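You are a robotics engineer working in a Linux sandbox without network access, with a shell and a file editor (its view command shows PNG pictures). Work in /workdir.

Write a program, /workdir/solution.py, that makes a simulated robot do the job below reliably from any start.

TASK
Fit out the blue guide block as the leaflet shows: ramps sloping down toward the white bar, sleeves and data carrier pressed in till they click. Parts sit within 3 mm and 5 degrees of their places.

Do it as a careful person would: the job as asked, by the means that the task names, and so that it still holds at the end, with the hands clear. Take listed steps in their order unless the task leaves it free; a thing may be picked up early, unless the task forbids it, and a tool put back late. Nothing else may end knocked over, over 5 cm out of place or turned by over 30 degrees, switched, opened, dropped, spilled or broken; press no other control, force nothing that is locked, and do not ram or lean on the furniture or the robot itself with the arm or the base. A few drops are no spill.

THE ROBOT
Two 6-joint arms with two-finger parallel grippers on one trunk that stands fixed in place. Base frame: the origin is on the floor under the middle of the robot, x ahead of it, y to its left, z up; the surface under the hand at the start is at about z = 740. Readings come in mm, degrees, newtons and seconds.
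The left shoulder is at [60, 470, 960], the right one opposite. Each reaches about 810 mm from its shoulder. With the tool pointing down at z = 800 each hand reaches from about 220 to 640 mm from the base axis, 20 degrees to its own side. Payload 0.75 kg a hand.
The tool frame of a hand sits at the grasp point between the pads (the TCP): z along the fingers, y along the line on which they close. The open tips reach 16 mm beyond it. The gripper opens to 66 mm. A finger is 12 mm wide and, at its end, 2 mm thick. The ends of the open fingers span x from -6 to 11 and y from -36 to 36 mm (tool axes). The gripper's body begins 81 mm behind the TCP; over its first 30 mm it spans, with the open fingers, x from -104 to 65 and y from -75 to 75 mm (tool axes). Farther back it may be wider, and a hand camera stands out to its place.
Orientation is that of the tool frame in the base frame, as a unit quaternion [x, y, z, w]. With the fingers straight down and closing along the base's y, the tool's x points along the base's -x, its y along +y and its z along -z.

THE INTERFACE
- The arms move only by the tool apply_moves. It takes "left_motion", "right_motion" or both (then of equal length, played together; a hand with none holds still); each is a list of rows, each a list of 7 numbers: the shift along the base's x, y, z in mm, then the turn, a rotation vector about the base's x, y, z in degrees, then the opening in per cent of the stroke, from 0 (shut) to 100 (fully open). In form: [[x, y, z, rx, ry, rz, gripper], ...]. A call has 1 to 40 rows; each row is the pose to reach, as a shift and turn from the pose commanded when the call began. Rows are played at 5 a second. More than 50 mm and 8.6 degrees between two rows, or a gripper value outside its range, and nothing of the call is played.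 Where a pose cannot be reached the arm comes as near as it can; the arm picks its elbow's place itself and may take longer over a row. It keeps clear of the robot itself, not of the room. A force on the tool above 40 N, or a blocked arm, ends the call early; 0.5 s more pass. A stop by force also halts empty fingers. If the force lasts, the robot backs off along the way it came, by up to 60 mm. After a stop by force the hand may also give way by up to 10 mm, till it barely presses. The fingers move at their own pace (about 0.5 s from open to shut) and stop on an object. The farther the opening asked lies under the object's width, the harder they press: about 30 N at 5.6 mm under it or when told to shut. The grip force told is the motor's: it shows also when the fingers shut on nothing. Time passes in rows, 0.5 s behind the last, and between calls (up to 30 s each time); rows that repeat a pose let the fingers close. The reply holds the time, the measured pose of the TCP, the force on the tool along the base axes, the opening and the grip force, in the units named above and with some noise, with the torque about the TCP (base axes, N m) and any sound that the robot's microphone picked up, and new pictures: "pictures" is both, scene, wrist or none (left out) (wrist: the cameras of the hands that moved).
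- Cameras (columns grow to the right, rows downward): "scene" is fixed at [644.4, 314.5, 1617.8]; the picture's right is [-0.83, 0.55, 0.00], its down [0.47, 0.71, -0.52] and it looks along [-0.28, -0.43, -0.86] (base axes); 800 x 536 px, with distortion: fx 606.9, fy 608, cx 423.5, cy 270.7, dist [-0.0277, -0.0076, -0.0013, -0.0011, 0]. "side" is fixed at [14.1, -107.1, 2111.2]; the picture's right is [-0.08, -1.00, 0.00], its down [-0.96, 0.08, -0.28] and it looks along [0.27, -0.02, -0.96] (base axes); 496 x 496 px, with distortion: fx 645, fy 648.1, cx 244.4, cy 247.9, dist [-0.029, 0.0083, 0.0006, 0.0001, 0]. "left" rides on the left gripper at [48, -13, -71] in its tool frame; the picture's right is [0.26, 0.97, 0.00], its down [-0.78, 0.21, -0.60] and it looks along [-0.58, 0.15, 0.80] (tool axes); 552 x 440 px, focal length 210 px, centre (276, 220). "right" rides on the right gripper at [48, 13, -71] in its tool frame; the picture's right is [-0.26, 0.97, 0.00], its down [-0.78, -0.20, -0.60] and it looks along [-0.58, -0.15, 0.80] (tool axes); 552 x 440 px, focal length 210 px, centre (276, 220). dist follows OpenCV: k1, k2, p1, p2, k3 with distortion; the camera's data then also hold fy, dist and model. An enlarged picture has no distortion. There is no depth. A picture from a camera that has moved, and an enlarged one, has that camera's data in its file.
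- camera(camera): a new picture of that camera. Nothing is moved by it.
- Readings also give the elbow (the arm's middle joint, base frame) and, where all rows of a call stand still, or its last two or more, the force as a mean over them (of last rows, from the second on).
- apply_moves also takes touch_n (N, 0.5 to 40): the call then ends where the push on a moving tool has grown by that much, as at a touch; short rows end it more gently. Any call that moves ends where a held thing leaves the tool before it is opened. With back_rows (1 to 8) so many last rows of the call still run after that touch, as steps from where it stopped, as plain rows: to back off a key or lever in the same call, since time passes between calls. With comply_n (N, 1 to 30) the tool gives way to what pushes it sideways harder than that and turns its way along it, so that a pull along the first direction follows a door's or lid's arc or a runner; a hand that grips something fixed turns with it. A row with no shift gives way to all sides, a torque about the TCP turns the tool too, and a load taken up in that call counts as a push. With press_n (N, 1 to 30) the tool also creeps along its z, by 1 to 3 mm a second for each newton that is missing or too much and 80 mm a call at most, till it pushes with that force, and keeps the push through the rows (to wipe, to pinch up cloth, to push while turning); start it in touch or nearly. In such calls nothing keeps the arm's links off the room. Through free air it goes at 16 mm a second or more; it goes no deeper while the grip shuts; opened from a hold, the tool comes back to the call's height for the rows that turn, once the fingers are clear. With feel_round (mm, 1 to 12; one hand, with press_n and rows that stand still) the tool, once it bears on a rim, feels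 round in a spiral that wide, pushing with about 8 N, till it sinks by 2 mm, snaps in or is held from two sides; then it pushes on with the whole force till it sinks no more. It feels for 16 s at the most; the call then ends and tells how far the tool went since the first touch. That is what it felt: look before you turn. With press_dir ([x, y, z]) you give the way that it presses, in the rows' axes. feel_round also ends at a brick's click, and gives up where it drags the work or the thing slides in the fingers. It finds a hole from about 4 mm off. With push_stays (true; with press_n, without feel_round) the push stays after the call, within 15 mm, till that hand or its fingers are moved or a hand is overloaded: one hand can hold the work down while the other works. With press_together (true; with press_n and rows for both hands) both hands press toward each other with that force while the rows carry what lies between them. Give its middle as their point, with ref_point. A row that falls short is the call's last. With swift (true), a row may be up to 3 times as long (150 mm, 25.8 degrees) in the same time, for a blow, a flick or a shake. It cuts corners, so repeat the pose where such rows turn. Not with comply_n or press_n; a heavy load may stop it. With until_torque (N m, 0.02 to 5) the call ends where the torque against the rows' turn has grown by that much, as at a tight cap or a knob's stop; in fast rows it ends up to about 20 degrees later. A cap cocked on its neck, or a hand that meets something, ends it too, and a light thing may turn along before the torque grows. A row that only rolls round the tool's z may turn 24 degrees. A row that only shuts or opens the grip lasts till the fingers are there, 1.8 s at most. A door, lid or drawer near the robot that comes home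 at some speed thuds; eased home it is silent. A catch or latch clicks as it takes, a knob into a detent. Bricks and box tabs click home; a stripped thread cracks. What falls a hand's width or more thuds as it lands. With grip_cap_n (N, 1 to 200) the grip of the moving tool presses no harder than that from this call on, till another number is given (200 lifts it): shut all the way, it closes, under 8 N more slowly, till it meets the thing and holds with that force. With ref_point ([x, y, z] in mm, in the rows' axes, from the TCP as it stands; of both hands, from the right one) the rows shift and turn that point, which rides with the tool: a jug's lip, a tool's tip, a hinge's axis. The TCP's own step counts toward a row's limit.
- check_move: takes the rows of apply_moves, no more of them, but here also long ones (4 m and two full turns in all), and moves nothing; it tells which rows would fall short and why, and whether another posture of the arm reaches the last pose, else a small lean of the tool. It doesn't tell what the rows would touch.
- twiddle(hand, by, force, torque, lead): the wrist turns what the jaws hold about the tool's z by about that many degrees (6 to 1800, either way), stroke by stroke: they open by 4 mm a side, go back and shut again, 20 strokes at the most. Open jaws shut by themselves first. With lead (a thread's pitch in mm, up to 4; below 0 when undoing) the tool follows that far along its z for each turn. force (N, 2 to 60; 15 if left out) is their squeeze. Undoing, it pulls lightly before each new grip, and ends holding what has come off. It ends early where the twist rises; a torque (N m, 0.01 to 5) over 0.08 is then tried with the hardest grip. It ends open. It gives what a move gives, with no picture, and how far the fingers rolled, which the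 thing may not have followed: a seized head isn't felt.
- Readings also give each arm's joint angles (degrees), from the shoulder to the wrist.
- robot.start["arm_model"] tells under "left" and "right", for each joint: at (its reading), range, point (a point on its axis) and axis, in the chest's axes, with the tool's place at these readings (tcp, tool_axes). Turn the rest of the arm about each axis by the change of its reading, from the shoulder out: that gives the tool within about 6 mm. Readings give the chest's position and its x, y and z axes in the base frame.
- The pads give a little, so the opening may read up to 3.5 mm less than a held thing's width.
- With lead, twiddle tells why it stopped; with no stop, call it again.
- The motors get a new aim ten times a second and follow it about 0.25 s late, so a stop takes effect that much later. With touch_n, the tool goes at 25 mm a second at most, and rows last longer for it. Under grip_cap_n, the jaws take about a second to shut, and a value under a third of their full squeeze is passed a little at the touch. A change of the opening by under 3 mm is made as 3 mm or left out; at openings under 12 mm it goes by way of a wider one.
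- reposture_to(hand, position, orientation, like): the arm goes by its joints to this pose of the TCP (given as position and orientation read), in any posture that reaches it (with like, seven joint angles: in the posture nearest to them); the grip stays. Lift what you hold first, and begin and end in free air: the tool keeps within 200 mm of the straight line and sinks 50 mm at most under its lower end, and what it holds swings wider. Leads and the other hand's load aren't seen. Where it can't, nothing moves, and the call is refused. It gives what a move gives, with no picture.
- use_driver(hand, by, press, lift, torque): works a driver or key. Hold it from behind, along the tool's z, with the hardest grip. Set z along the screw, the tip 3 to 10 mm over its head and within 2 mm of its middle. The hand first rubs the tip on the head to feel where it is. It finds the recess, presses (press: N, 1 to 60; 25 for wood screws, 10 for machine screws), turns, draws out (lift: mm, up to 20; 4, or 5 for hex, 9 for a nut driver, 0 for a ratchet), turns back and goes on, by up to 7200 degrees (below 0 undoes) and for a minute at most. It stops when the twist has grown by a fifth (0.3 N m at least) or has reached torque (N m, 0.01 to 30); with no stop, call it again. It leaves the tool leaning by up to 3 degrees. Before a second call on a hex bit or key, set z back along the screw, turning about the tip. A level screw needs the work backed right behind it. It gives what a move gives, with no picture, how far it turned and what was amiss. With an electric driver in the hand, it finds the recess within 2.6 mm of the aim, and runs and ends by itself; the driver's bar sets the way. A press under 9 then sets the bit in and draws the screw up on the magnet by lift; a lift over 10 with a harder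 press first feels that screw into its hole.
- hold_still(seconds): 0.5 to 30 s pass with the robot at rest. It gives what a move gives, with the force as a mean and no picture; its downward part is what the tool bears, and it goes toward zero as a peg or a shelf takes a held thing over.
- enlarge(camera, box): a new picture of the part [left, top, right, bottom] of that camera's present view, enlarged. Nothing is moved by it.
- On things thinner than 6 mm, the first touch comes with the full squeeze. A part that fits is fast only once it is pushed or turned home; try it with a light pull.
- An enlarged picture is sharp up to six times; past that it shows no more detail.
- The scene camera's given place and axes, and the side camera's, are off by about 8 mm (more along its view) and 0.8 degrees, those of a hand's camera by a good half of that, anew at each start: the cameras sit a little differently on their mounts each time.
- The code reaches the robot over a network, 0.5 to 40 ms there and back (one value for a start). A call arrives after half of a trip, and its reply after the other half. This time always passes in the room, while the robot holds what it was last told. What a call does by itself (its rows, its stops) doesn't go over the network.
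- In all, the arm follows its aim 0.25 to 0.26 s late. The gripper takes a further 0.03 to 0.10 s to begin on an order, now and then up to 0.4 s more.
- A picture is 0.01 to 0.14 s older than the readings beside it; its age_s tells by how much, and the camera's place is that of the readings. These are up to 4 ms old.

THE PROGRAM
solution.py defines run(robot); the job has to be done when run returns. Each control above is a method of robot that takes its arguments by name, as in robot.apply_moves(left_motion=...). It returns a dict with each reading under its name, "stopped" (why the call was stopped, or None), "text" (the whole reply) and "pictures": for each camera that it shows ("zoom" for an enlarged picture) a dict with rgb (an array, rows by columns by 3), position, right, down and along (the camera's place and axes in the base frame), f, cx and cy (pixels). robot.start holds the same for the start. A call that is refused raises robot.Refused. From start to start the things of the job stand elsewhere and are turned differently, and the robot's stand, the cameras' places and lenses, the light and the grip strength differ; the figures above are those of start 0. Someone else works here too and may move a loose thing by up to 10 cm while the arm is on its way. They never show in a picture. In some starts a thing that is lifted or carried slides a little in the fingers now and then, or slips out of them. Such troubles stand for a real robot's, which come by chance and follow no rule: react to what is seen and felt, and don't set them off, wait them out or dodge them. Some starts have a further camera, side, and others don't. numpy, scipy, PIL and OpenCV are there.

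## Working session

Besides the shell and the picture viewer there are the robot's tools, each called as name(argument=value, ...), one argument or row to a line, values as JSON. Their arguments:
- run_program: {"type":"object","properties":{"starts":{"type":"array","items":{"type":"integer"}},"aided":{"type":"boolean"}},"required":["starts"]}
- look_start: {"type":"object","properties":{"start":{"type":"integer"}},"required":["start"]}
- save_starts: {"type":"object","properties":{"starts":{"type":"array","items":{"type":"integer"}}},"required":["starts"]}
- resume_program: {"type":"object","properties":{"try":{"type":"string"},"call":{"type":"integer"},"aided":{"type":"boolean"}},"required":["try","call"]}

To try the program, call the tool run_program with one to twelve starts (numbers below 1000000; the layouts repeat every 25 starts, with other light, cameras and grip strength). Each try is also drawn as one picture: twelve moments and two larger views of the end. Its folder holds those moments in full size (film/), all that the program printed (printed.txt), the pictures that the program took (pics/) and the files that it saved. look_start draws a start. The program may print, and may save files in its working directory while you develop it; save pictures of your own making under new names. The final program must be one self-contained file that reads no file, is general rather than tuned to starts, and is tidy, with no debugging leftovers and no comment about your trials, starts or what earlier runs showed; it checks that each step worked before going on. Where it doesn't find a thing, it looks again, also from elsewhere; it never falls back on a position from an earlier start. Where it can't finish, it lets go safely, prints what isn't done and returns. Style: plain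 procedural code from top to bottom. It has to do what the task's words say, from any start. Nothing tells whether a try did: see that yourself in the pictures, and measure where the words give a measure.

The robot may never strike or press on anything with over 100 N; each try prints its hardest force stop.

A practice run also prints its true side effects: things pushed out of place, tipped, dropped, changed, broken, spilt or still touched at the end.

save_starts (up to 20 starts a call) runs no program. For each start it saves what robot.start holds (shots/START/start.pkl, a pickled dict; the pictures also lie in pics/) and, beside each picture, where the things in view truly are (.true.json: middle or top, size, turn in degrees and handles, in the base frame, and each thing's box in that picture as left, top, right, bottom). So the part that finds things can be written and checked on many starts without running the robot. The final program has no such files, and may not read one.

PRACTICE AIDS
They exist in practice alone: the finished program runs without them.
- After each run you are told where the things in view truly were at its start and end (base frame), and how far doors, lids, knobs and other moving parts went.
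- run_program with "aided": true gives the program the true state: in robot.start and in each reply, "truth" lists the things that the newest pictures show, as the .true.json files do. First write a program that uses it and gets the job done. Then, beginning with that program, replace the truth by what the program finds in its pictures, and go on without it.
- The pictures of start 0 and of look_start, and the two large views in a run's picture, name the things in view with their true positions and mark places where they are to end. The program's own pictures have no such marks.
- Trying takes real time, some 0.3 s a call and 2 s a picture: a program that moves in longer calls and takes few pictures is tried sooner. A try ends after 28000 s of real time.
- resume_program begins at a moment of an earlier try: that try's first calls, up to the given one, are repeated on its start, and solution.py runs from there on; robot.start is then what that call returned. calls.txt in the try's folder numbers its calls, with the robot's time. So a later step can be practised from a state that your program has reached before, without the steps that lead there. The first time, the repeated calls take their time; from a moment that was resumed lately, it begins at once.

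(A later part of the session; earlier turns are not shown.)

```bash
cd /workdir && cat src/d_fit.py src/e_sight.py
```

```text
# ---------------------------------------------------------------- fitting shapes to pictures
# A view is a picture with its lens and its camera's pose ("eye"); "covers" are the (pose, hulls)
# of whatever may stand in the way.


def pixels(view, points):
    """Pixel places and camera-frame places of points of the world."""
    local = carry(inverse(view["eye"]), points)
    return local[..., :2] / np.maximum(local[..., 2:], 1.0) * view["f"] + view["centre"], local


def in_picture(view, points, border=3):
    uv, local = pixels(view, points)
    size = np.array(view["rgb"].shape[1::-1])
    return (local[..., 2] > 15) & ((uv > border) & (uv < size - 1 - border)).all(-1)


def blurred(view, sigma):
    sigma = max(.7, 2 ** (round(2 * np.log2(sigma)) / 2))
    if sigma not in view["blurs"]:
        view["blurs"][sigma] = cv2.GaussianBlur(view["rgb"].astype(np.float32), (0, 0), sigma)
    return view["blurs"][sigma]


def colours_at(image, uv):
    uv = np.asarray(uv, np.float32)
    grid = uv.reshape(len(uv), -1, 2)
    found = cv2.remap(image, grid[..., 0], grid[..., 1], cv2.INTER_LINEAR, borderMode=cv2.BORDER_REPLICATE)
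    return found.reshape(uv.shape[:-1] + image.shape[2:])


def hidden(points, eye, covers, margin):
    """Which points have one of the covers, grown by margin, between them and the eye."""
    result = np.zeros(len(points), bool)
    for T, hulls in covers:
        start, end = carry(inverse(T), points), carry(inverse(T), eye)
        for planes in hulls:
            a = start @ planes[:, :3].T + planes[:, 3] - margin
            b = end @ planes[:, :3].T + planes[:, 3] - margin
            t = a / np.where(abs(a - b) < 1e-9, 1e-9, a - b)
            enter, leave = np.where(a > 0, t, 0).max(1), np.where(b > 0, t, 1).min(1)
            result |= (enter < leave) & ~((a > 0) & (b > 0)).any(1)
    return result


def visible_edges(view, model, T, covers):
    """The edge samples of a model at pose T that the view shows: point, tangent, outward, colour, outline."""
    edges, eye = model["edges"], view["eye"][:3, 3]
    sight = unit(carry(inverse(T), eye) - edges[:, :3])
    first, second = (sight * edges[:, 9:12]).sum(1), (sight * edges[:, 12:15]).sum(1)
    outline = (first > 0) != (second > 0)
    keep = outline | ((edges[:, 15] > 0) & (np.minimum(first, second) > .03))
    keep &= abs((sight * edges[:, 3:6]).sum(1)) < .97
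    keep[keep] = in_picture(view, carry(T, edges[keep, :3]))
    points = carry(T, edges[keep, :3])
    own = [(T, model["hulls"])] if len(model["hulls"]) > 1 else []
    keep[keep] = ~hidden(points, eye, covers, 1.0) & ~hidden(points, eye, own, -.1)
    edges, outline = edges[keep], outline[keep]
    crease = ~outline & (abs(edges[:, 9:12] - edges[:, 12:15]).sum(1) > 0)
    return edges[:, :3], edges[:, 3:6], edges[:, 6:9], edges[:, 16:19] * ~crease[:, None], ~crease


def edge_geometry(view, T, points, tangents, outward):
    """Pixel places, tangents and outward normals of edge samples, and how a nudge of T moves them."""
    uv, local = pixels(view, carry(T, points))
    along = unit(pixels(view, carry(T, points + .1 * tangents))[0] - uv)
    normal = along[:, ::-1] * [-1, 1]
    normal *= np.where(((pixels(view, carry(T, points + .1 * outward))[0] - uv) * normal).sum(1) < 0, -1, 1)[:, None]
    pull = np.c_[normal, -(normal * local[:, :2]).sum(1) / local[:, 2]] * view["f"] / local[:, 2:]
    pull = pull @ view["eye"][:3, :3].T @ T[:3, :3]
    return uv, along, normal, np.c_[pull, np.radians(np.cross(points, pull))]


def contrast(change, colour):
    """How strongly a change of colour (inside minus outside) is the one that is looked for."""
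    signed = (change * colour).sum(-1)
    return np.where(abs(colour).sum(-1) > 0, np.maximum(signed, 0), np.linalg.norm(change, axis=-1))


def edge_candidates(view, uv, along, normal, colour, reach):
    """For each sample the offsets of the three best edges within reach pixels, and their strengths (0 to 1)."""
    step = max(.5, reach / 10)
    s = np.arange(-round(reach / step) - 3, round(reach / step) + 4) * step
    image = blurred(view, 1.2 * step)
    line = uv[:, None] + normal[:, None] * s[:, None]
    profile = sum(colours_at(image, line + k * step * along[:, None]) for k in (-4, -2, 0, 2, 4)) / 5
    response = contrast(profile[:, :-4] - profile[:, 4:], colour[:, None])
    before, here, after = response[:, :-2], response[:, 1:-1], response[:, 2:]
    peaks = np.where((here > before) & (here >= after), here, 0)
    best = np.argsort(-peaks, axis=1)[:, :3]
    before, here, after, peaks = (np.take_along_axis(v, best, 1) for v in (before, here, after, peaks))
    offsets = s[3:-3][best] + step * np.clip(.5 * (before - after) / np.minimum(before - 2 * here + after, -1e-6), -1, 1)
    floor = .045 * view["level"] + 1.2 * view["grain"] / max(1, step)
    return offsets, peaks ** 2 / (peaks ** 2 + floor ** 2) * np.sqrt(peaks / (peaks[:, :1] + 1e-6))


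def no_fit(T):
    return {"pose": T, "info": np.zeros((6, 6)), "share": 0.0, "count": 0}


def worth(found):
    return found["count"] * found["share"] ** 2


def best_of(fits):
    return max(fits, key=worth, default=no_fit(np.eye(4)))


def fit(view, model, guess, spread, covers=(), reach=10.0, prior=None):
    """Fit a model's pose to the edges of a view.

    spread is the covariance of the prior pose, reach how many pixels the edges may be off. Gives
    the pose, the information that the picture holds about it, how many edge samples were found,
    and which share of the visible outline.
    """
    prior = guess if prior is None else prior
    stiffness = np.linalg.inv(spread)
    T, least_reach = guess, max(2.0, .6 * view["f"] / np.linalg.norm(guess[:3, 3] - view["eye"][:3, 3]))
    reach = max(reach, least_reach)
    while True:
        points, tangents, outward, colour, outline = visible_edges(view, model, T, covers)
        if len(points) < 8:
            return no_fit(T)
        uv, along, normal, rates = edge_geometry(view, T, points, tangents, outward)
        offsets, strength = edge_candidates(view, uv, along, normal, colour, reach)
        scale = np.linalg.norm(rates[:, :3], axis=1)
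        finest = np.hypot(.35, .12 * scale)
        step, drawn = np.zeros(6), gap(T, prior)
        for width in (.6, .45, .35, .28, .22, .22):
            sigma = np.maximum(finest, width * reach)[:, None]
            miss = offsets - (rates @ step)[:, None]
            belief = strength * np.exp(-.5 * (miss / sigma) ** 2)
            belief /= belief.sum(1, keepdims=True) + .15
            weight = belief.sum(1) / sigma[:, 0] ** 2 * np.where(outline, .25, .1)
            target = (belief * offsets).sum(1) / (belief.sum(1) + 1e-9)
            info = (rates.T * weight) @ rates
            step = np.linalg.solve(info + stiffness, (rates.T * weight) @ target + stiffness @ drawn)
        T = T @ nudge(step)
        if reach <= least_reach:
            close = (strength * (abs(miss) < 2.2 * finest[:, None])).max(1)
            result = {"pose": T, "info": info, "share": close @ outline / (outline.sum() + 1), "count": close.sum()}
            result["dbg"] = (uv, normal, points, (belief * miss).sum(1) / (belief.sum(1) + 1e-9) / scale, close, colour) #DEV
            return result
        reach = max(least_reach, reach * .65)


def fit_widely(view, model, prior, spread, covers):
    """As fit, but from several first guesses where the prior leaves the edges far off."""
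    points, tangents, outward, _, _ = visible_edges(view, model, prior, covers)
    if len(points) < 8:
        return no_fit(prior)
    rates = edge_geometry(view, prior, points, tangents, outward)[3]
    root = np.linalg.cholesky(spread)
    _, sizes, ways = np.linalg.svd(rates @ root / np.sqrt(len(points)), full_matrices=False)
    reach = np.clip(3.5 * np.linalg.norm(sizes), 3, 14)
    steps = [np.zeros(6)]
    for size, way in zip(sizes[:3], ways):
        if size > 3.5:
            steps = [step + k * root @ way for step in steps for k in (0, -1.3, 1.3)]
    best = best_of(fit(view, model, prior @ nudge(step), spread, covers, reach, prior) for step in steps)
    return best if len(steps) == 1 else fit(view, model, best["pose"], spread, covers, 3, prior)


def sweep(view, model, guess, covers, span, step):
    """Slide a guess sideways by up to span mm to where it meets most edges: the score, the pose, a step in pixels."""
    edges = visible_edges(view, model, guess, covers)
    if len(edges[0]) < 12:
        return 0.0, guess, 0.0
    points, tangents, outward, colour, _ = (v[::len(v) // 70 + 1] for v in edges)
    _, _, normal, rates = edge_geometry(view, guess, points, tangents, outward)
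    stride = step * np.median(np.linalg.norm(rates[:, :3], axis=1))
    slides = np.stack(np.meshgrid(*2 * [np.arange(-span, span + 1e-6, step)], 0), -1).reshape(-1, 3)
    uv = pixels(view, carry(guess, points) + slides[:, None])[0]
    image, across = blurred(view, .35 * stride), max(1, .5 * stride) * normal
    response = contrast(colours_at(image, uv - across) - colours_at(image, uv + across), colour) ** 2
    scores = (response / (response + (.1 * view["level"]) ** 2)).sum(1) / (len(points) + 8)
    return scores.max(), shift(*slides[scores.argmax()]) @ guess, stride


def search(view, model, guesses, covers, span, step, spread, tries=3):
    """The best fit of a model that is known to stand somewhere near one of the guesses."""
    swept = sorted((sweep(view, model, guess, covers, span, step) for guess in guesses), key=lambda s: -s[0])
    return best_of(fit(view, model, T, level_spread(T, *spread), covers, max(3, 1.2 * stride))
                   for _, T, stride in swept[:tries])


def make_view(picture, eye):
    rgb = picture["rgb"]
    rough = rgb[::2, 1:, 1].astype(float) - rgb[::2, :-1, 1]
    return {"rgb": rgb, "eye": eye, "f": picture["f"], "centre": np.array([picture["cx"], picture["cy"]]) - .5,
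            "blurs": {}, "level": np.percentile(rgb[::4, ::4].max(-1), 70),
            "grain": np.minimum(abs(rough), 12).mean()}


def given_eye(picture):
    u, _, v = np.linalg.svd(np.array([picture["right"], picture["down"], picture["along"]]).T)
    return pose(u @ v, picture["position"])

# ---------------------------------------------------------------- looking

LENSES = {}
# One finger, y counted outward from its half of the opening.
FINGER_CORNERS = np.array([[-2, .5, 16], [8.2, .5, 16], [-2, 2, 16], [8.2, 2, 16], [-26, 7, -48], [27, 7, -48],
                           [-8, 13, -10], [12, 13, -10], [-24, 27, -45], [25, 27, -45], [-22, 8, -71], [22, 8, -71],
                           [-22, 27, -71], [22, 27, -71]])


def finger_corners(opening, side):
    return (FINGER_CORNERS + [0, opening / 2, 0]) * [1, side, 1]


def camera_pose(view, values=None):
    values = KNOWN["values"] if values is None else values
    camera = view["camera"]
    if camera in SIDE:
        return tool_pose(camera, view["joints"], values) @ mount(camera, values)
    return view["given"] @ nudge(values[SLOTS[camera]])


def as_view(camera, picture):
    if np.any(picture.get("dist")):
        lens = [np.array([[picture["f"], 0, picture["cx"] - .5], [0, fy, picture["cy"] - .5], [0, 0, 1]])
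                for fy in (picture["fy"], picture["f"])]
        picture = dict(picture, rgb=cv2.undistort(picture["rgb"], lens[0], np.array(picture["dist"]), None, lens[1]))
    view = dict(make_view(picture, None), camera=camera, given=given_eye(picture))
    if camera in SIDE:
        view.update(joints=ARM[camera]["joints"], opening=ARM[camera]["opening"])
    view["eye"] = camera_pose(view)
    return view


def finger_covers(view):
    if view["camera"] not in SIDE:
        return []
    hulls = [hull_planes(finger_corners(view["opening"], side)) for side in (-1, 1)]
    return [(view["eye"] @ inverse(mount(view["camera"], KNOWN["values"])), hulls)]


def learn(view, slots, expected, model, covers, least):
    """Fit a model whose pose follows from the unknowns, and refine these by it. Gives the fit, or None."""
    values, doubt = KNOWN["values"], KNOWN["doubt"]
    eye = view["eye"] = camera_pose(view)

    def apparent(values):
        return eye @ inverse(camera_pose(view, values)) @ expected(values)

    prior = apparent(values)
    rates = slopes(lambda v: gap(prior, apparent(v)), values, slots)
    noise = spread_about(prior, eye, [.5, .5, .5, .12, .12, .12])
    spread = rates @ doubt[np.ix_(slots, slots)] @ rates.T + noise
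    found = fit_widely(view, model, prior, spread, covers)
    if found["count"] < least or found["share"] < .5:
        return None
    blur = noise + np.linalg.inv(found["info"] + 1e-4 * np.linalg.inv(spread))
    seen = np.linalg.solve(found["info"] + 1e-4 * np.linalg.inv(spread),
                           (found["info"] + np.linalg.inv(spread)) @ gap(prior, found["pose"]))
    better = values
    for _ in range(3):
        rates = slopes(lambda v: gap(prior, apparent(v)), better, slots)
        gain = doubt[:, slots] @ rates.T @ np.linalg.inv(rates @ doubt[np.ix_(slots, slots)] @ rates.T + blur)
        better = values + gain @ (seen - gap(prior, apparent(better)) + rates @ (better - values)[slots])
    doubt = doubt - gain @ rates @ doubt[slots]
    KNOWN.update(values=better, doubt=(doubt + doubt.T) / 2)
    view["eye"] = camera_pose(view)
    return dict(found, pose=view["eye"] @ inverse(eye) @ found["pose"])


def see_block(view, covers=(), least=80):
    slots = np.r_[SLOTS["block"], SLOTS[view["camera"]]]
    return learn(view, slots, block_pose, BLOCK, finger_covers(view) + list(covers), least)


def look(robot, camera):
    return as_view(camera, robot.camera(camera=camera)["pictures"][camera])


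def look_closer(robot, camera, point, times):
    """An enlarged view round a point of the world."""
    whole = as_view(camera, LENSES[camera])
    size = np.array(whole["rgb"].shape[1::-1])
    half = size / 2 / times
    middle = np.clip(pixels(whole, point)[0], half, size - half)
    reply = robot.enlarge(camera=camera, box=np.r_[middle - half, middle + half].tolist())
    return as_view(camera, reply["pictures"]["zoom"])
```

```bash
cd /workdir && cat src/f_plan.py src/g_move.py
```

```text
# ---------------------------------------------------------------- room for the hand
# An obstacle is a convex piece, given by its planes in the base frame.

SCENE = {"parts": [], "fixtures": {}, "shunned": [], "fallen": False, "pushed": 0.0, "hand": "left"}
TIP = np.array([3.1, 0.0, 16.0])
HAND_PIECES = [box(-26, 28, -76, 76, -98, -75), box(38, 66, -24, 24, -92, -67),
               prism(28, (-100, -92), (-114, -113), (-100, -137), (-30, -128), (-30, -115)), box(-38, 30, -30, 30, -240, -98)]
BLOCK_BULK = np.vstack([rectangle(0, 0, 190, 83), rectangle(0, 0, 196, 86) + (TABLE_Z - BLOCK_Z) * UP])
STAND_BULK = box(-300, 185, -610, 610, 700, 835)
FIXTURE_BULK = {"leaflet": prism(210, (-97, 0), (97, 0), (46, 267), (40, 267))}
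PART_BULK = {"carrier": np.vstack([ring(19, z, 8) for z in (0, 22)]), "ramp": box(-23.5, 23.5, -8.5, 8.5, 0, 38),
             "flat": box(-23.5, 23.5, -8.5, 8.5, 0, 38), "sleeve": np.vstack([ring(12.7, z, 8) for z in (0, 27)])}
TABLE_AND_WALLS = [np.array([[0, 0, 1, -TABLE_Z]]), np.array([[0, 1, 0, 700.0]]), np.array([[-1, 0, 0, 870.0]])]


def surface_points(corners, spacing):
    points = [corners]
    for a, b, c in corners[ConvexHull(corners).simplices]:
        n = int(np.linalg.norm([b - a, c - a, c - b], axis=1).max() / spacing * 2) + 1
        points += [[a + (b - a) * i / n + (c - a) * j / n for i in range(n + 1) for j in range(n + 1 - i)]]
    points = np.vstack(points)
    first = np.unique((points / spacing).round(), axis=0, return_index=True)[1]
    return points[np.union1d(first, np.arange(len(corners)))]


def hand_points():
    """Points on the shut hand, each with the side to which it goes when the fingers open."""
    finger = surface_points(FINGER_CORNERS, 12)
    body = np.vstack([surface_points(piece, spacing) for piece, spacing in zip(HAND_PIECES, (32, 24, 32, 70))])
    return np.vstack([np.c_[points * [1, side or 1, 1], np.full(len(points), side)]
                      for points, side in ((finger, -1), (finger, 1), (body, 0))])


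HAND_POINTS = hand_points()


def obstacles_but(*parts):
    things = [(block_pose(), BLOCK_BULK), (np.eye(4), STAND_BULK)]
    things += [(T, FIXTURE_BULK[name]) for name, T in SCENE["fixtures"].items()]
    things += [(other["pose"], PART_BULK[other["kind"]]) for other in SCENE["parts"]
               if not any(other is part for part in parts)]
    return TABLE_AND_WALLS + [hull_planes(carry(T, corners)) for T, corners in things]


def clearances(tools, openings, obstacles, load=np.zeros((0, 3))):
    """For each tool pose and each obstacle the room between them, less an allowance that grows from the tips back."""
    local = np.vstack([HAND_POINTS, np.c_[load, np.zeros(len(load))]])
    allowance = np.clip(1 + .05 * (TIP[2] - local[:, 2]), 1, 8).astype(np.float32)
    frames = np.concatenate([tools[:, :3, :3], tools[:, :3, 1:2] * np.reshape(openings, (-1, 1, 1)) / 2], axis=2)
    points = (frames @ local.T + tools[:, :3, 3:]).astype(np.float32)
    room = np.full((len(tools), len(obstacles)), 60.0)
    for i, planes in enumerate(obstacles):
        planes = planes.astype(np.float32)
        near = (carry(np.eye(4), tools[:, :3, 3] - 80 * tools[:, :3, 2]) @ planes[:, :3].T + planes[:, 3]).max(1) < 200
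        room[near, i] = ((planes[:, :3] @ points[near] + planes[:, 3:]).max(1) - allowance).min(1)
    return room


def strain(hand, tools, openings, obstacles):
    """How awkward each of these tool poses is to work in: by lean, joint limits and lack of room."""
    margin = np.minimum(joint_margin(joints_for(hand, tools)), joint_margin(joints_for(hand, raised(tools, 40))))
    lean = np.degrees(np.arccos(np.clip(-tools[:, 2, 2], -1, 1)))
    cost = (lean / 30) ** 2 + 3 * np.maximum(0, 1 - margin / 20) ** 2
    usable = (margin > 2) & (lean < 61) & (abs(tools[:, 2, 1]) < .2)
    room = clearances(tools[usable], np.broadcast_to(openings, len(tools))[usable], obstacles)
    cost[usable] += np.where(room < 0, np.inf, 1.5 * np.maximum(0, 1 - room / 10) ** 2).sum(1)
    for other_hand, T in SCENE["shunned"]:
        alike = (np.linalg.norm(tools[:, :3, 3] - T[:3, 3], axis=1) < 20) & (abs(tools[:, :3, 1] @ T[:3, 1]) > .9)
        cost += (other_hand == hand) * alike * (1 + 2 * ((tools[:, :3, :3] * T[:3, :3]).sum((1, 2)) > 2.85))
    return np.where(usable, cost, np.inf)


# ---------------------------------------------------------------- choosing grips and routes

# The leaflet's steps: what goes where in the block.
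STEPS = ([("carrier", (0, 0))] + [("ramp" if x < 0 else "flat", (x, y)) for x, y in POCKETS]
         + [("sleeve", hole) for hole in CORNER_HOLES])
SPARE_OPENING = 12.0
PINCH = TIP - 5 * UP
ROUND = ("carrier", "sleeve")


def grips(*pinches):
    """Tool poses in a part's frame, the widths held and the drawbacks. A pinch is: axis, middle, width, drawback."""
    frames = {"y": np.eye(3), "x": turn("z", 90), "z": turn("x", 90)}
    flips = (0, 180) if len({axis for axis, *_ in pinches}) > 1 else (0,)
    found = [(pose(frames[axis] @ turn("y", angle) @ turn("z", flip), middle) @ shift(*-PINCH), width, drawback)
             for axis, middle, width, drawback in pinches for flip in flips for angle in np.arange(0, 360, 7.5)]
    return [np.array(column, float) for column in zip(*found)]


def resting(kind, *rotations):
    """The poses in which a part rests on the plane z = 0, with its middle over the origin."""
    corners = SHAPES[kind]["corners"]
    middle = corners[:, 2].max() / 2 * UP
    return [pose(R, -(R @ middle) * [1, 1, 0] - (corners @ R[2]).min() * UP) for R in rotations]


GRIPS = {"carrier": grips(("y", (0, 0, 17.5), 36, 0), ("y", (0, 0, 6.5), 29, 2)),
         "sleeve": grips(("y", (0, 0, 22.5), 24, 0), ("y", (0, 0, 9), 15, 2)),
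         "ramp": grips(("y", (4, 0, 27), 17, 0), ("y", (13, 0, 30), 17, 1), ("x", (0, 0, 22.5), 47, 1),
                       ("z", (12, 0, 19), 38, 1)),
         "flat": grips(("y", (0, 0, 29), 17, 0), ("y", (13, 0, 30), 17, 1), ("x", (0, 0, 29), 47, .5),
                       ("z", (0, 0, 19), 38, 1))}
SPINS = {kind: np.array([pose(turn("z", a)) for a in np.arange(0, 360, step)])
         for kind, step in (("carrier", 10), ("sleeve", 10), ("ramp", 360), ("flat", 180))}
RESTS = {"carrier": resting("carrier", np.eye(3), turn("y", 180), turn("y", 72.4)),
         "sleeve": resting("sleeve", np.eye(3), turn("y", 180), turn("y", 75.2)),
         "flat": resting("flat", np.eye(3), turn("y", 180), turn("x", 90), turn("y", 90)),
         "ramp": resting("ramp", np.eye(3), turn("y", 207), turn("x", 90), turn("x", -90), turn("y", 90),
                         turn("y", -90))}
# How deep a part sits in the block, and how deep it is when the fingers let go.
SEAT_DEPTH = {"carrier": 12.0, "sleeve": 18.0, "ramp": 20.0, "flat": 20.0}
RELEASE_DEPTH = {"carrier": 8.0, "sleeve": 12.5, "ramp": 13.0, "flat": 15.0}
# Bare places on the block's top, where a part can stand while it changes hands or grips.
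WAY_PLACES = [(x, y) for x in (-132, 132) for y in (-32, 0, 32)] + [(x, y) for x in (-22, 22) for y in (-54, 54)]


def seat_pose(kind, place):
    return block_pose() @ shift(*place, -SEAT_DEPTH[kind])


def height_of(kind):
    return SHAPES[kind]["corners"][:, 2].max()


def middle_of(kind, T):
    return carry(T, height_of(kind) / 2 * UP)


def spins_freely(kind, T):
    return kind in ROUND and abs(T[2, 2]) > .97


def hold_strains(kind, T, obstacles, twist=0):
    """For each hand, spin and grip the strain of holding a part at T, and the tool's poses.

    With a twist the fingers come down askew by so many degrees, and turn the part as they shut.
    """
    local, widths, drawbacks = GRIPS[kind]
    tools = (T @ SPINS[kind])[:, None] @ local @ shift(*PINCH)
    tools[..., :3, :3] = turn("z", twist) @ tools[..., :3, :3]
    tools = tools @ shift(*-PINCH)
    openings = np.tile(widths, len(tools)) + SPARE_OPENING + abs(twist) / 2
    costs = np.reshape([strain(hand, tools.reshape(-1, 4, 4), openings, obstacles) for hand in SIDE], (2, len(tools), -1))
    return costs + drawbacks + (twist / np.where(widths > 30, 5, 12)) ** 2, tools


def pick_strains(part):
    """As hold_strains, for taking up a part where it lies: by twist, hand, spin and grip."""
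    twists = (0,) if spins_freely(part["kind"], part["pose"]) else (0, -7, 7, -15, 15, -25, 25, -35, 35)
    costs, tools = zip(*(hold_strains(part["kind"], part["pose"], obstacles_but(part), twist) for twist in twists))
    return np.array(costs), np.array(tools), twists


def way_poses(kind, upright, obstacles):
    """Poses on the block's top in which a part can be set down."""
    poses = [block_pose() @ pose(turn("z", angle), (x, y, 0)) @ rest for rest in RESTS[kind][:1 if upright else None]
             for x, y in WAY_PLACES for angle in range(0, 1 if spins_freely(kind, rest) else 360, 30)]
    outline = surface_points(PART_BULK[kind], 12)
    others = obstacles[len(TABLE_AND_WALLS) + 1:]
    return [T for T in poses
            if all((carry(T, outline) @ planes[:, :3].T + planes[:, 3]).max(1).min() > 6 for planes in others)]


def plan_route(part, goal):
    """The easiest way to get a part to the goal, perhaps setting it down once or twice on the way.

    Gives how to take it up, and the stops (poses in the block's frame) with the strain from each of them on.
    """
    kind, obstacles = part["kind"], obstacles_but(part)
    first, tools, twists = pick_strains(part)
    stops = [goal] + way_poses(kind, part["pose"][2, 2] > .9, obstacles)
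    costs = np.array([hold_strains(kind, raised(T, i > 0), obstacles)[0].min(1) for i, T in enumerate(stops)])
    onward = np.r_[0, np.full(len(stops) - 1, np.inf)]
    for _ in range(3):
        worth = (costs + onward[:, None, None]).min(0)
        onward[1:] = (costs[1:] + worth).min((1, 2)) + 3
    total = first + (costs + onward[:, None, None]).min(0)[:, None]
    twist, hand, spin, grip = np.unravel_index(total.argmin(), total.shape)
    local, width, _ = (column[grip] for column in GRIPS[kind])
    return {"cost": total.min(), "pick": first[twist, hand, spin, grip], "hand": list(SIDE)[hand],
            "tool": tools[twist, spin, grip], "grip": SPINS[kind][spin] @ local, "width": width, "twist": twists[twist],
            "stops": inverse(block_pose()) @ np.array(stops), "onward": onward}


def choose_stop(hand, part):
    """The best of its route's stops for a part as it is held: the stop's number, and the pose in the block's frame."""
    route = part["route"]
    poses = route["stops"][:, None] @ SPINS[part["kind"]]
    tools = raised(block_pose() @ poses.reshape(-1, 4, 4) @ inverse(part["held"]), 1)
    costs = strain(hand, tools, route["width"] + SPARE_OPENING, obstacles_but(part))
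    costs += np.nan_to_num(abs(joints_for(hand, tools) - ARM[hand]["joints"]).sum(1)) / 200
    costs = costs.reshape(poses.shape[:2]) + np.minimum(route["onward"], 50)[:, None]
    stop, spin = np.unravel_index(costs.argmin(), costs.shape)
    return (stop, poses[stop, spin]) if np.isfinite(costs.min()) else (None, None)

# ---------------------------------------------------------------- moving
# "aim" is the pose last commanded; the soft joints come to rest "lag" away from it.

FULL_OPENING, TRAVEL_Z = 66.2, 880.0
SLOW_ENDING = (1, .6, .3, .12, .04, .015, .005, .002, 0)
USUAL_LAG = np.array([-.15, .5, 0, 0, .3, 0])
SOUNDS = []


class Setback(Exception):
    """A step did not go as planned."""


def note(reply):
    for hand in SIDE:
        ARM[hand].update(joints=read_joints(hand, reply), readings=list(reply[hand + "_joint angles"]),
                         opening=reply[hand + "_gripper_width"], force=np.array(reply[hand + "_ft_force"]))
    if reply.get("heard"):
        SOUNDS.append(str(reply["heard"]))
    return reply


def tool_now(hand):
    return tool_pose(hand, ARM[hand]["joints"])


def play(robot, hand, aims):
    """Command the tool through these poses."""
    arm = ARM[hand]
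    while aims:
        count = (len(aims) - 1) % 16 + 1
        start = arm["aim"]
        rows = [np.r_[T[:3, 3] - start[:3, 3], rotation_vector(T[:3, :3] @ start[:3, :3].T), arm["grip"]].tolist()
                for T in aims[:count]]
        reply = note(robot.apply_moves(**{hand + "_motion": rows}))
        arm["aim"], aims = aims[count - 1], aims[count:]
        if reply["stopped"]:
            arm.update(aim=chain(hand, arm["joints"] - arm["lag"])[0], adrift=True)
            raise Setback(f"the {hand} arm was stopped: {reply['stopped']}")


def aims_along(path, stride=45.0):
    """Poses along a path (a function of 0 to 1), near enough to each other to be rows."""
    count = 1
    while True:
        poses = [path(s) for s in np.linspace(0, 1, count + 1)]
        steps = np.array([gap(a, b) for a, b in zip(poses, poses[1:])])
        excess = max(np.linalg.norm(steps[:, :3], axis=1).max() / stride, np.linalg.norm(steps[:, 3:], axis=1).max() / 7)
        if excess <= 1:
            return poses[1:]
        count = max(count + 1, int(count * excess))


def straight(start, end, stride=45.0):
    way = gap(start, end)
    return aims_along(lambda s: start @ nudge(s * way), stride)


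def aim_for(hand, tool):
    q = joints_for(hand, tool)
    if joint_margin(q) < -8:
        raise Setback(f"the {hand} arm does not reach")
    return chain(hand, q - ARM[hand]["lag"])[0]


def set_grip(robot, hand, opening):
    ARM[hand]["grip"] = float(np.clip(100 * opening / FULL_OPENING, 0, 100))
    play(robot, hand, [ARM[hand]["aim"]] * 2)


def load_of(hand):
    """The corners of what a hand holds, in the tool's frame."""
    part = ARM[hand]["holds"]
    return carry(part["held"], PART_BULK[part["kind"]]) if part else np.zeros((0, 3))


def nearest_reached(hand, tool):
    """A tool pose, drawn in toward the shoulder where the arm is too short for it."""
    inward = unit((shoulder(hand) - tool[:3, 3]) * [1, 1, 0])
    choices = np.array([shift(*(inward * d)) @ tool for d in range(0, 200, 4)])
    return choices[np.argmax(joints_for(hand, choices)[:, 2] > LOWEST[2] + 4)]


def aloft(hand, tool):
    """A tool pose raised to the height for travel."""
    lowest = carry(tool, np.vstack([HAND_POINTS[:, :3], load_of(hand)]))[:, 2].min()
    return nearest_reached(hand, raised(tool, max(0, TRAVEL_Z - lowest)))


def lift(robot, hand):
    """Straight up to the height for travel, gently at first."""
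    start, here = ARM[hand]["aim"], tool_now(hand)
    way = aloft(hand, here)[:3, 3] - here[:3, 3]
    if way[2] > 15:
        freed = raised(start, min(way[2], 30))
        play(robot, hand, straight(start, freed, 15) + straight(freed, shift(*(way + 12 * UP)) @ start))


def travel(robot, hand, tool):
    """Go to above a tool pose, by the joints, arching up and inward as far as the things on the way ask."""
    lift(robot, hand)
    start, end = unchain(hand, ARM[hand]["aim"]), unchain(hand, aim_for(hand, aloft(hand, tool)))
    obstacles, best = obstacles_but(ARM[hand]["holds"]), None
    for shoulder_back, elbow_in in ((0, 0), (5, 0), (14, 10), (24, 22), (36, 36)):
        arch = np.array([0, -shoulder_back, elbow_in, 0, shoulder_back - elbow_in, 0])
        path = [np.clip(start + (end - start) * np.clip(1.4 * s - .2, 0, 1) + arch * min(1, 5 * s, 5 - 5 * s),
                        np.minimum(LOWEST, np.minimum(start, end)), np.maximum(HIGHEST, np.maximum(start, end)))
                for s in np.linspace(0, 1, 21)]
        tools = np.array([tool_pose(hand, q + ARM[hand]["lag"]) for q in path])
        room = clearances(tools, ARM[hand]["opening"], obstacles, load_of(hand)).min(1)
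        if best is None or room[2:-2].min() > best[0]:
            best = room[2:-2].min(), path if shoulder_back else [start, end]
        if best[0] > min(22, room[0] - 2, room[-1] - 2):
            break
    path = np.array(best[1])
    marks = np.linspace(0, 1, len(path))
    play(robot, hand, aims_along(lambda s: chain(hand, [np.interp(s, marks, q) for q in path.T])[0]))


def come_down(robot, hand, aim):
    """Reach an aim from above, each big joint turning the same way every time, so that friction acts the same."""
    arm, q = ARM[hand], unchain(hand, aim)
    if not np.isfinite(q).all():
        raise Setback(f"the {hand} arm does not reach")
    run_up = chain(hand, q - [1.2, 4.5, 2.5, 0, 0, 0])[2] - chain(hand, q)[2]
    play(robot, hand, straight(arm["aim"], shift(*run_up) @ aim) + [shift(*(run_up * s)) @ aim for s in SLOW_ENDING])
    arm["lag"] = np.clip(arm["joints"] - q, USUAL_LAG - 1.2, USUAL_LAG + 1.2)


def approach(robot, hand, tool):
    """Bring a hand to a tool pose from above."""
    way = gap(tool_now(hand), tool)
    if np.linalg.norm(way[:3]) > 45 or np.linalg.norm(way[3:]) > 15:
        travel(robot, hand, tool)
    come_down(robot, hand, aim_for(hand, tool))


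def miss_of(hand, tool, point):
    """How far a point that rides with the tool is from where it would be at this tool pose."""
    return carry(tool, point) - carry(tool_now(hand), point)


def line_up(robot, hand, tool, point, within):
    """Bring a point that rides with the tool to its place at this tool pose, to within so many mm sideways.

    The arm comes to rest a little differently each time, so each miss is corrected less than the last.
    """
    come_down(robot, hand, aim_for(hand, tool))
    for attempt, share in enumerate((1, .6, .5, .4, .4, .4, .4)):
        miss, twist = miss_of(hand, tool, point), np.linalg.norm(gap(tool, tool_now(hand))[3:])
        print("     line_up", attempt, miss, twist.round(2)) #DEV
        if np.linalg.norm(miss[:2]) < within * (1 + attempt / 6) and abs(miss[2]) < 2.5 and twist < 1.3:
            return
        come_down(robot, hand, aim_for(hand, tool) if twist > 1.3 else shift(*share * miss) @ ARM[hand]["aim"])


def sink(robot, hand, tool, point):
    """Go straight on down to the height of a tool pose. Gives how far above it the tool stays."""
    start, depth = ARM[hand]["aim"], miss_of(hand, tool, point)[2]
    steps = np.r_[np.linspace(0, .9, int(abs(depth) / 4) + 2)[1:], .97, .99, 1]
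    play(robot, hand, [raised(start, depth * s) for s in steps])
    print("     sink", depth.round(1), miss_of(hand, tool, point), ARM[hand]["force"]) #DEV
    return -miss_of(hand, tool, point)[2]


def facing(azimuth, tilt, roll):
    """The tool's axes when it points down, leans by tilt toward the azimuth and is rolled about its z."""
    return turn("z", azimuth) @ turn("y", 180 - tilt) @ turn("z", roll)


def pointing_at(hand, place, tilt, roll, distance):
    """The tool pose that points at a place from this far, leaning away from the shoulder."""
    return pose(facing(heading(place - shoulder(hand)), tilt, roll), place) @ shift(0, 0, -distance)


def park(robot, hand):
    spot = pointing_at(hand, np.array([290, 450 * SIDE[hand], 1030]), 0, 0, 0)
    if np.linalg.norm(gap(spot, tool_now(hand))[:3]) > 40:
        travel(robot, hand, spot)


def make_way(robot, hand):
    """Park the other arm, so that this one has the table to itself."""
    park(robot, "left" if hand == "right" else "right")
    SCENE["hand"] = hand


def anchor_aim(robot, hand):
    """Command the pose at which a hand stands in free air, so that the aim is known for certain."""
    arm = ARM[hand]
    arm.update(aim=chain(hand, arm["joints"] - arm["lag"])[0], adrift=False)
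    try:
        note(robot.reposture_to(hand=hand, position=arm["aim"][:3, 3].tolist(), like=arm["readings"],
                                orientation=Rotation.from_matrix(arm["aim"][:3, :3]).as_quat().tolist()))
    except robot.Refused as refusal:
        print(refusal)


def take_over(robot):
    note(robot.start)
    LENSES.update(robot.start["pictures"])
    for hand, arm in ARM.items():
        arm.update(lag=USUAL_LAG, grip=100.0, holds=None)
```

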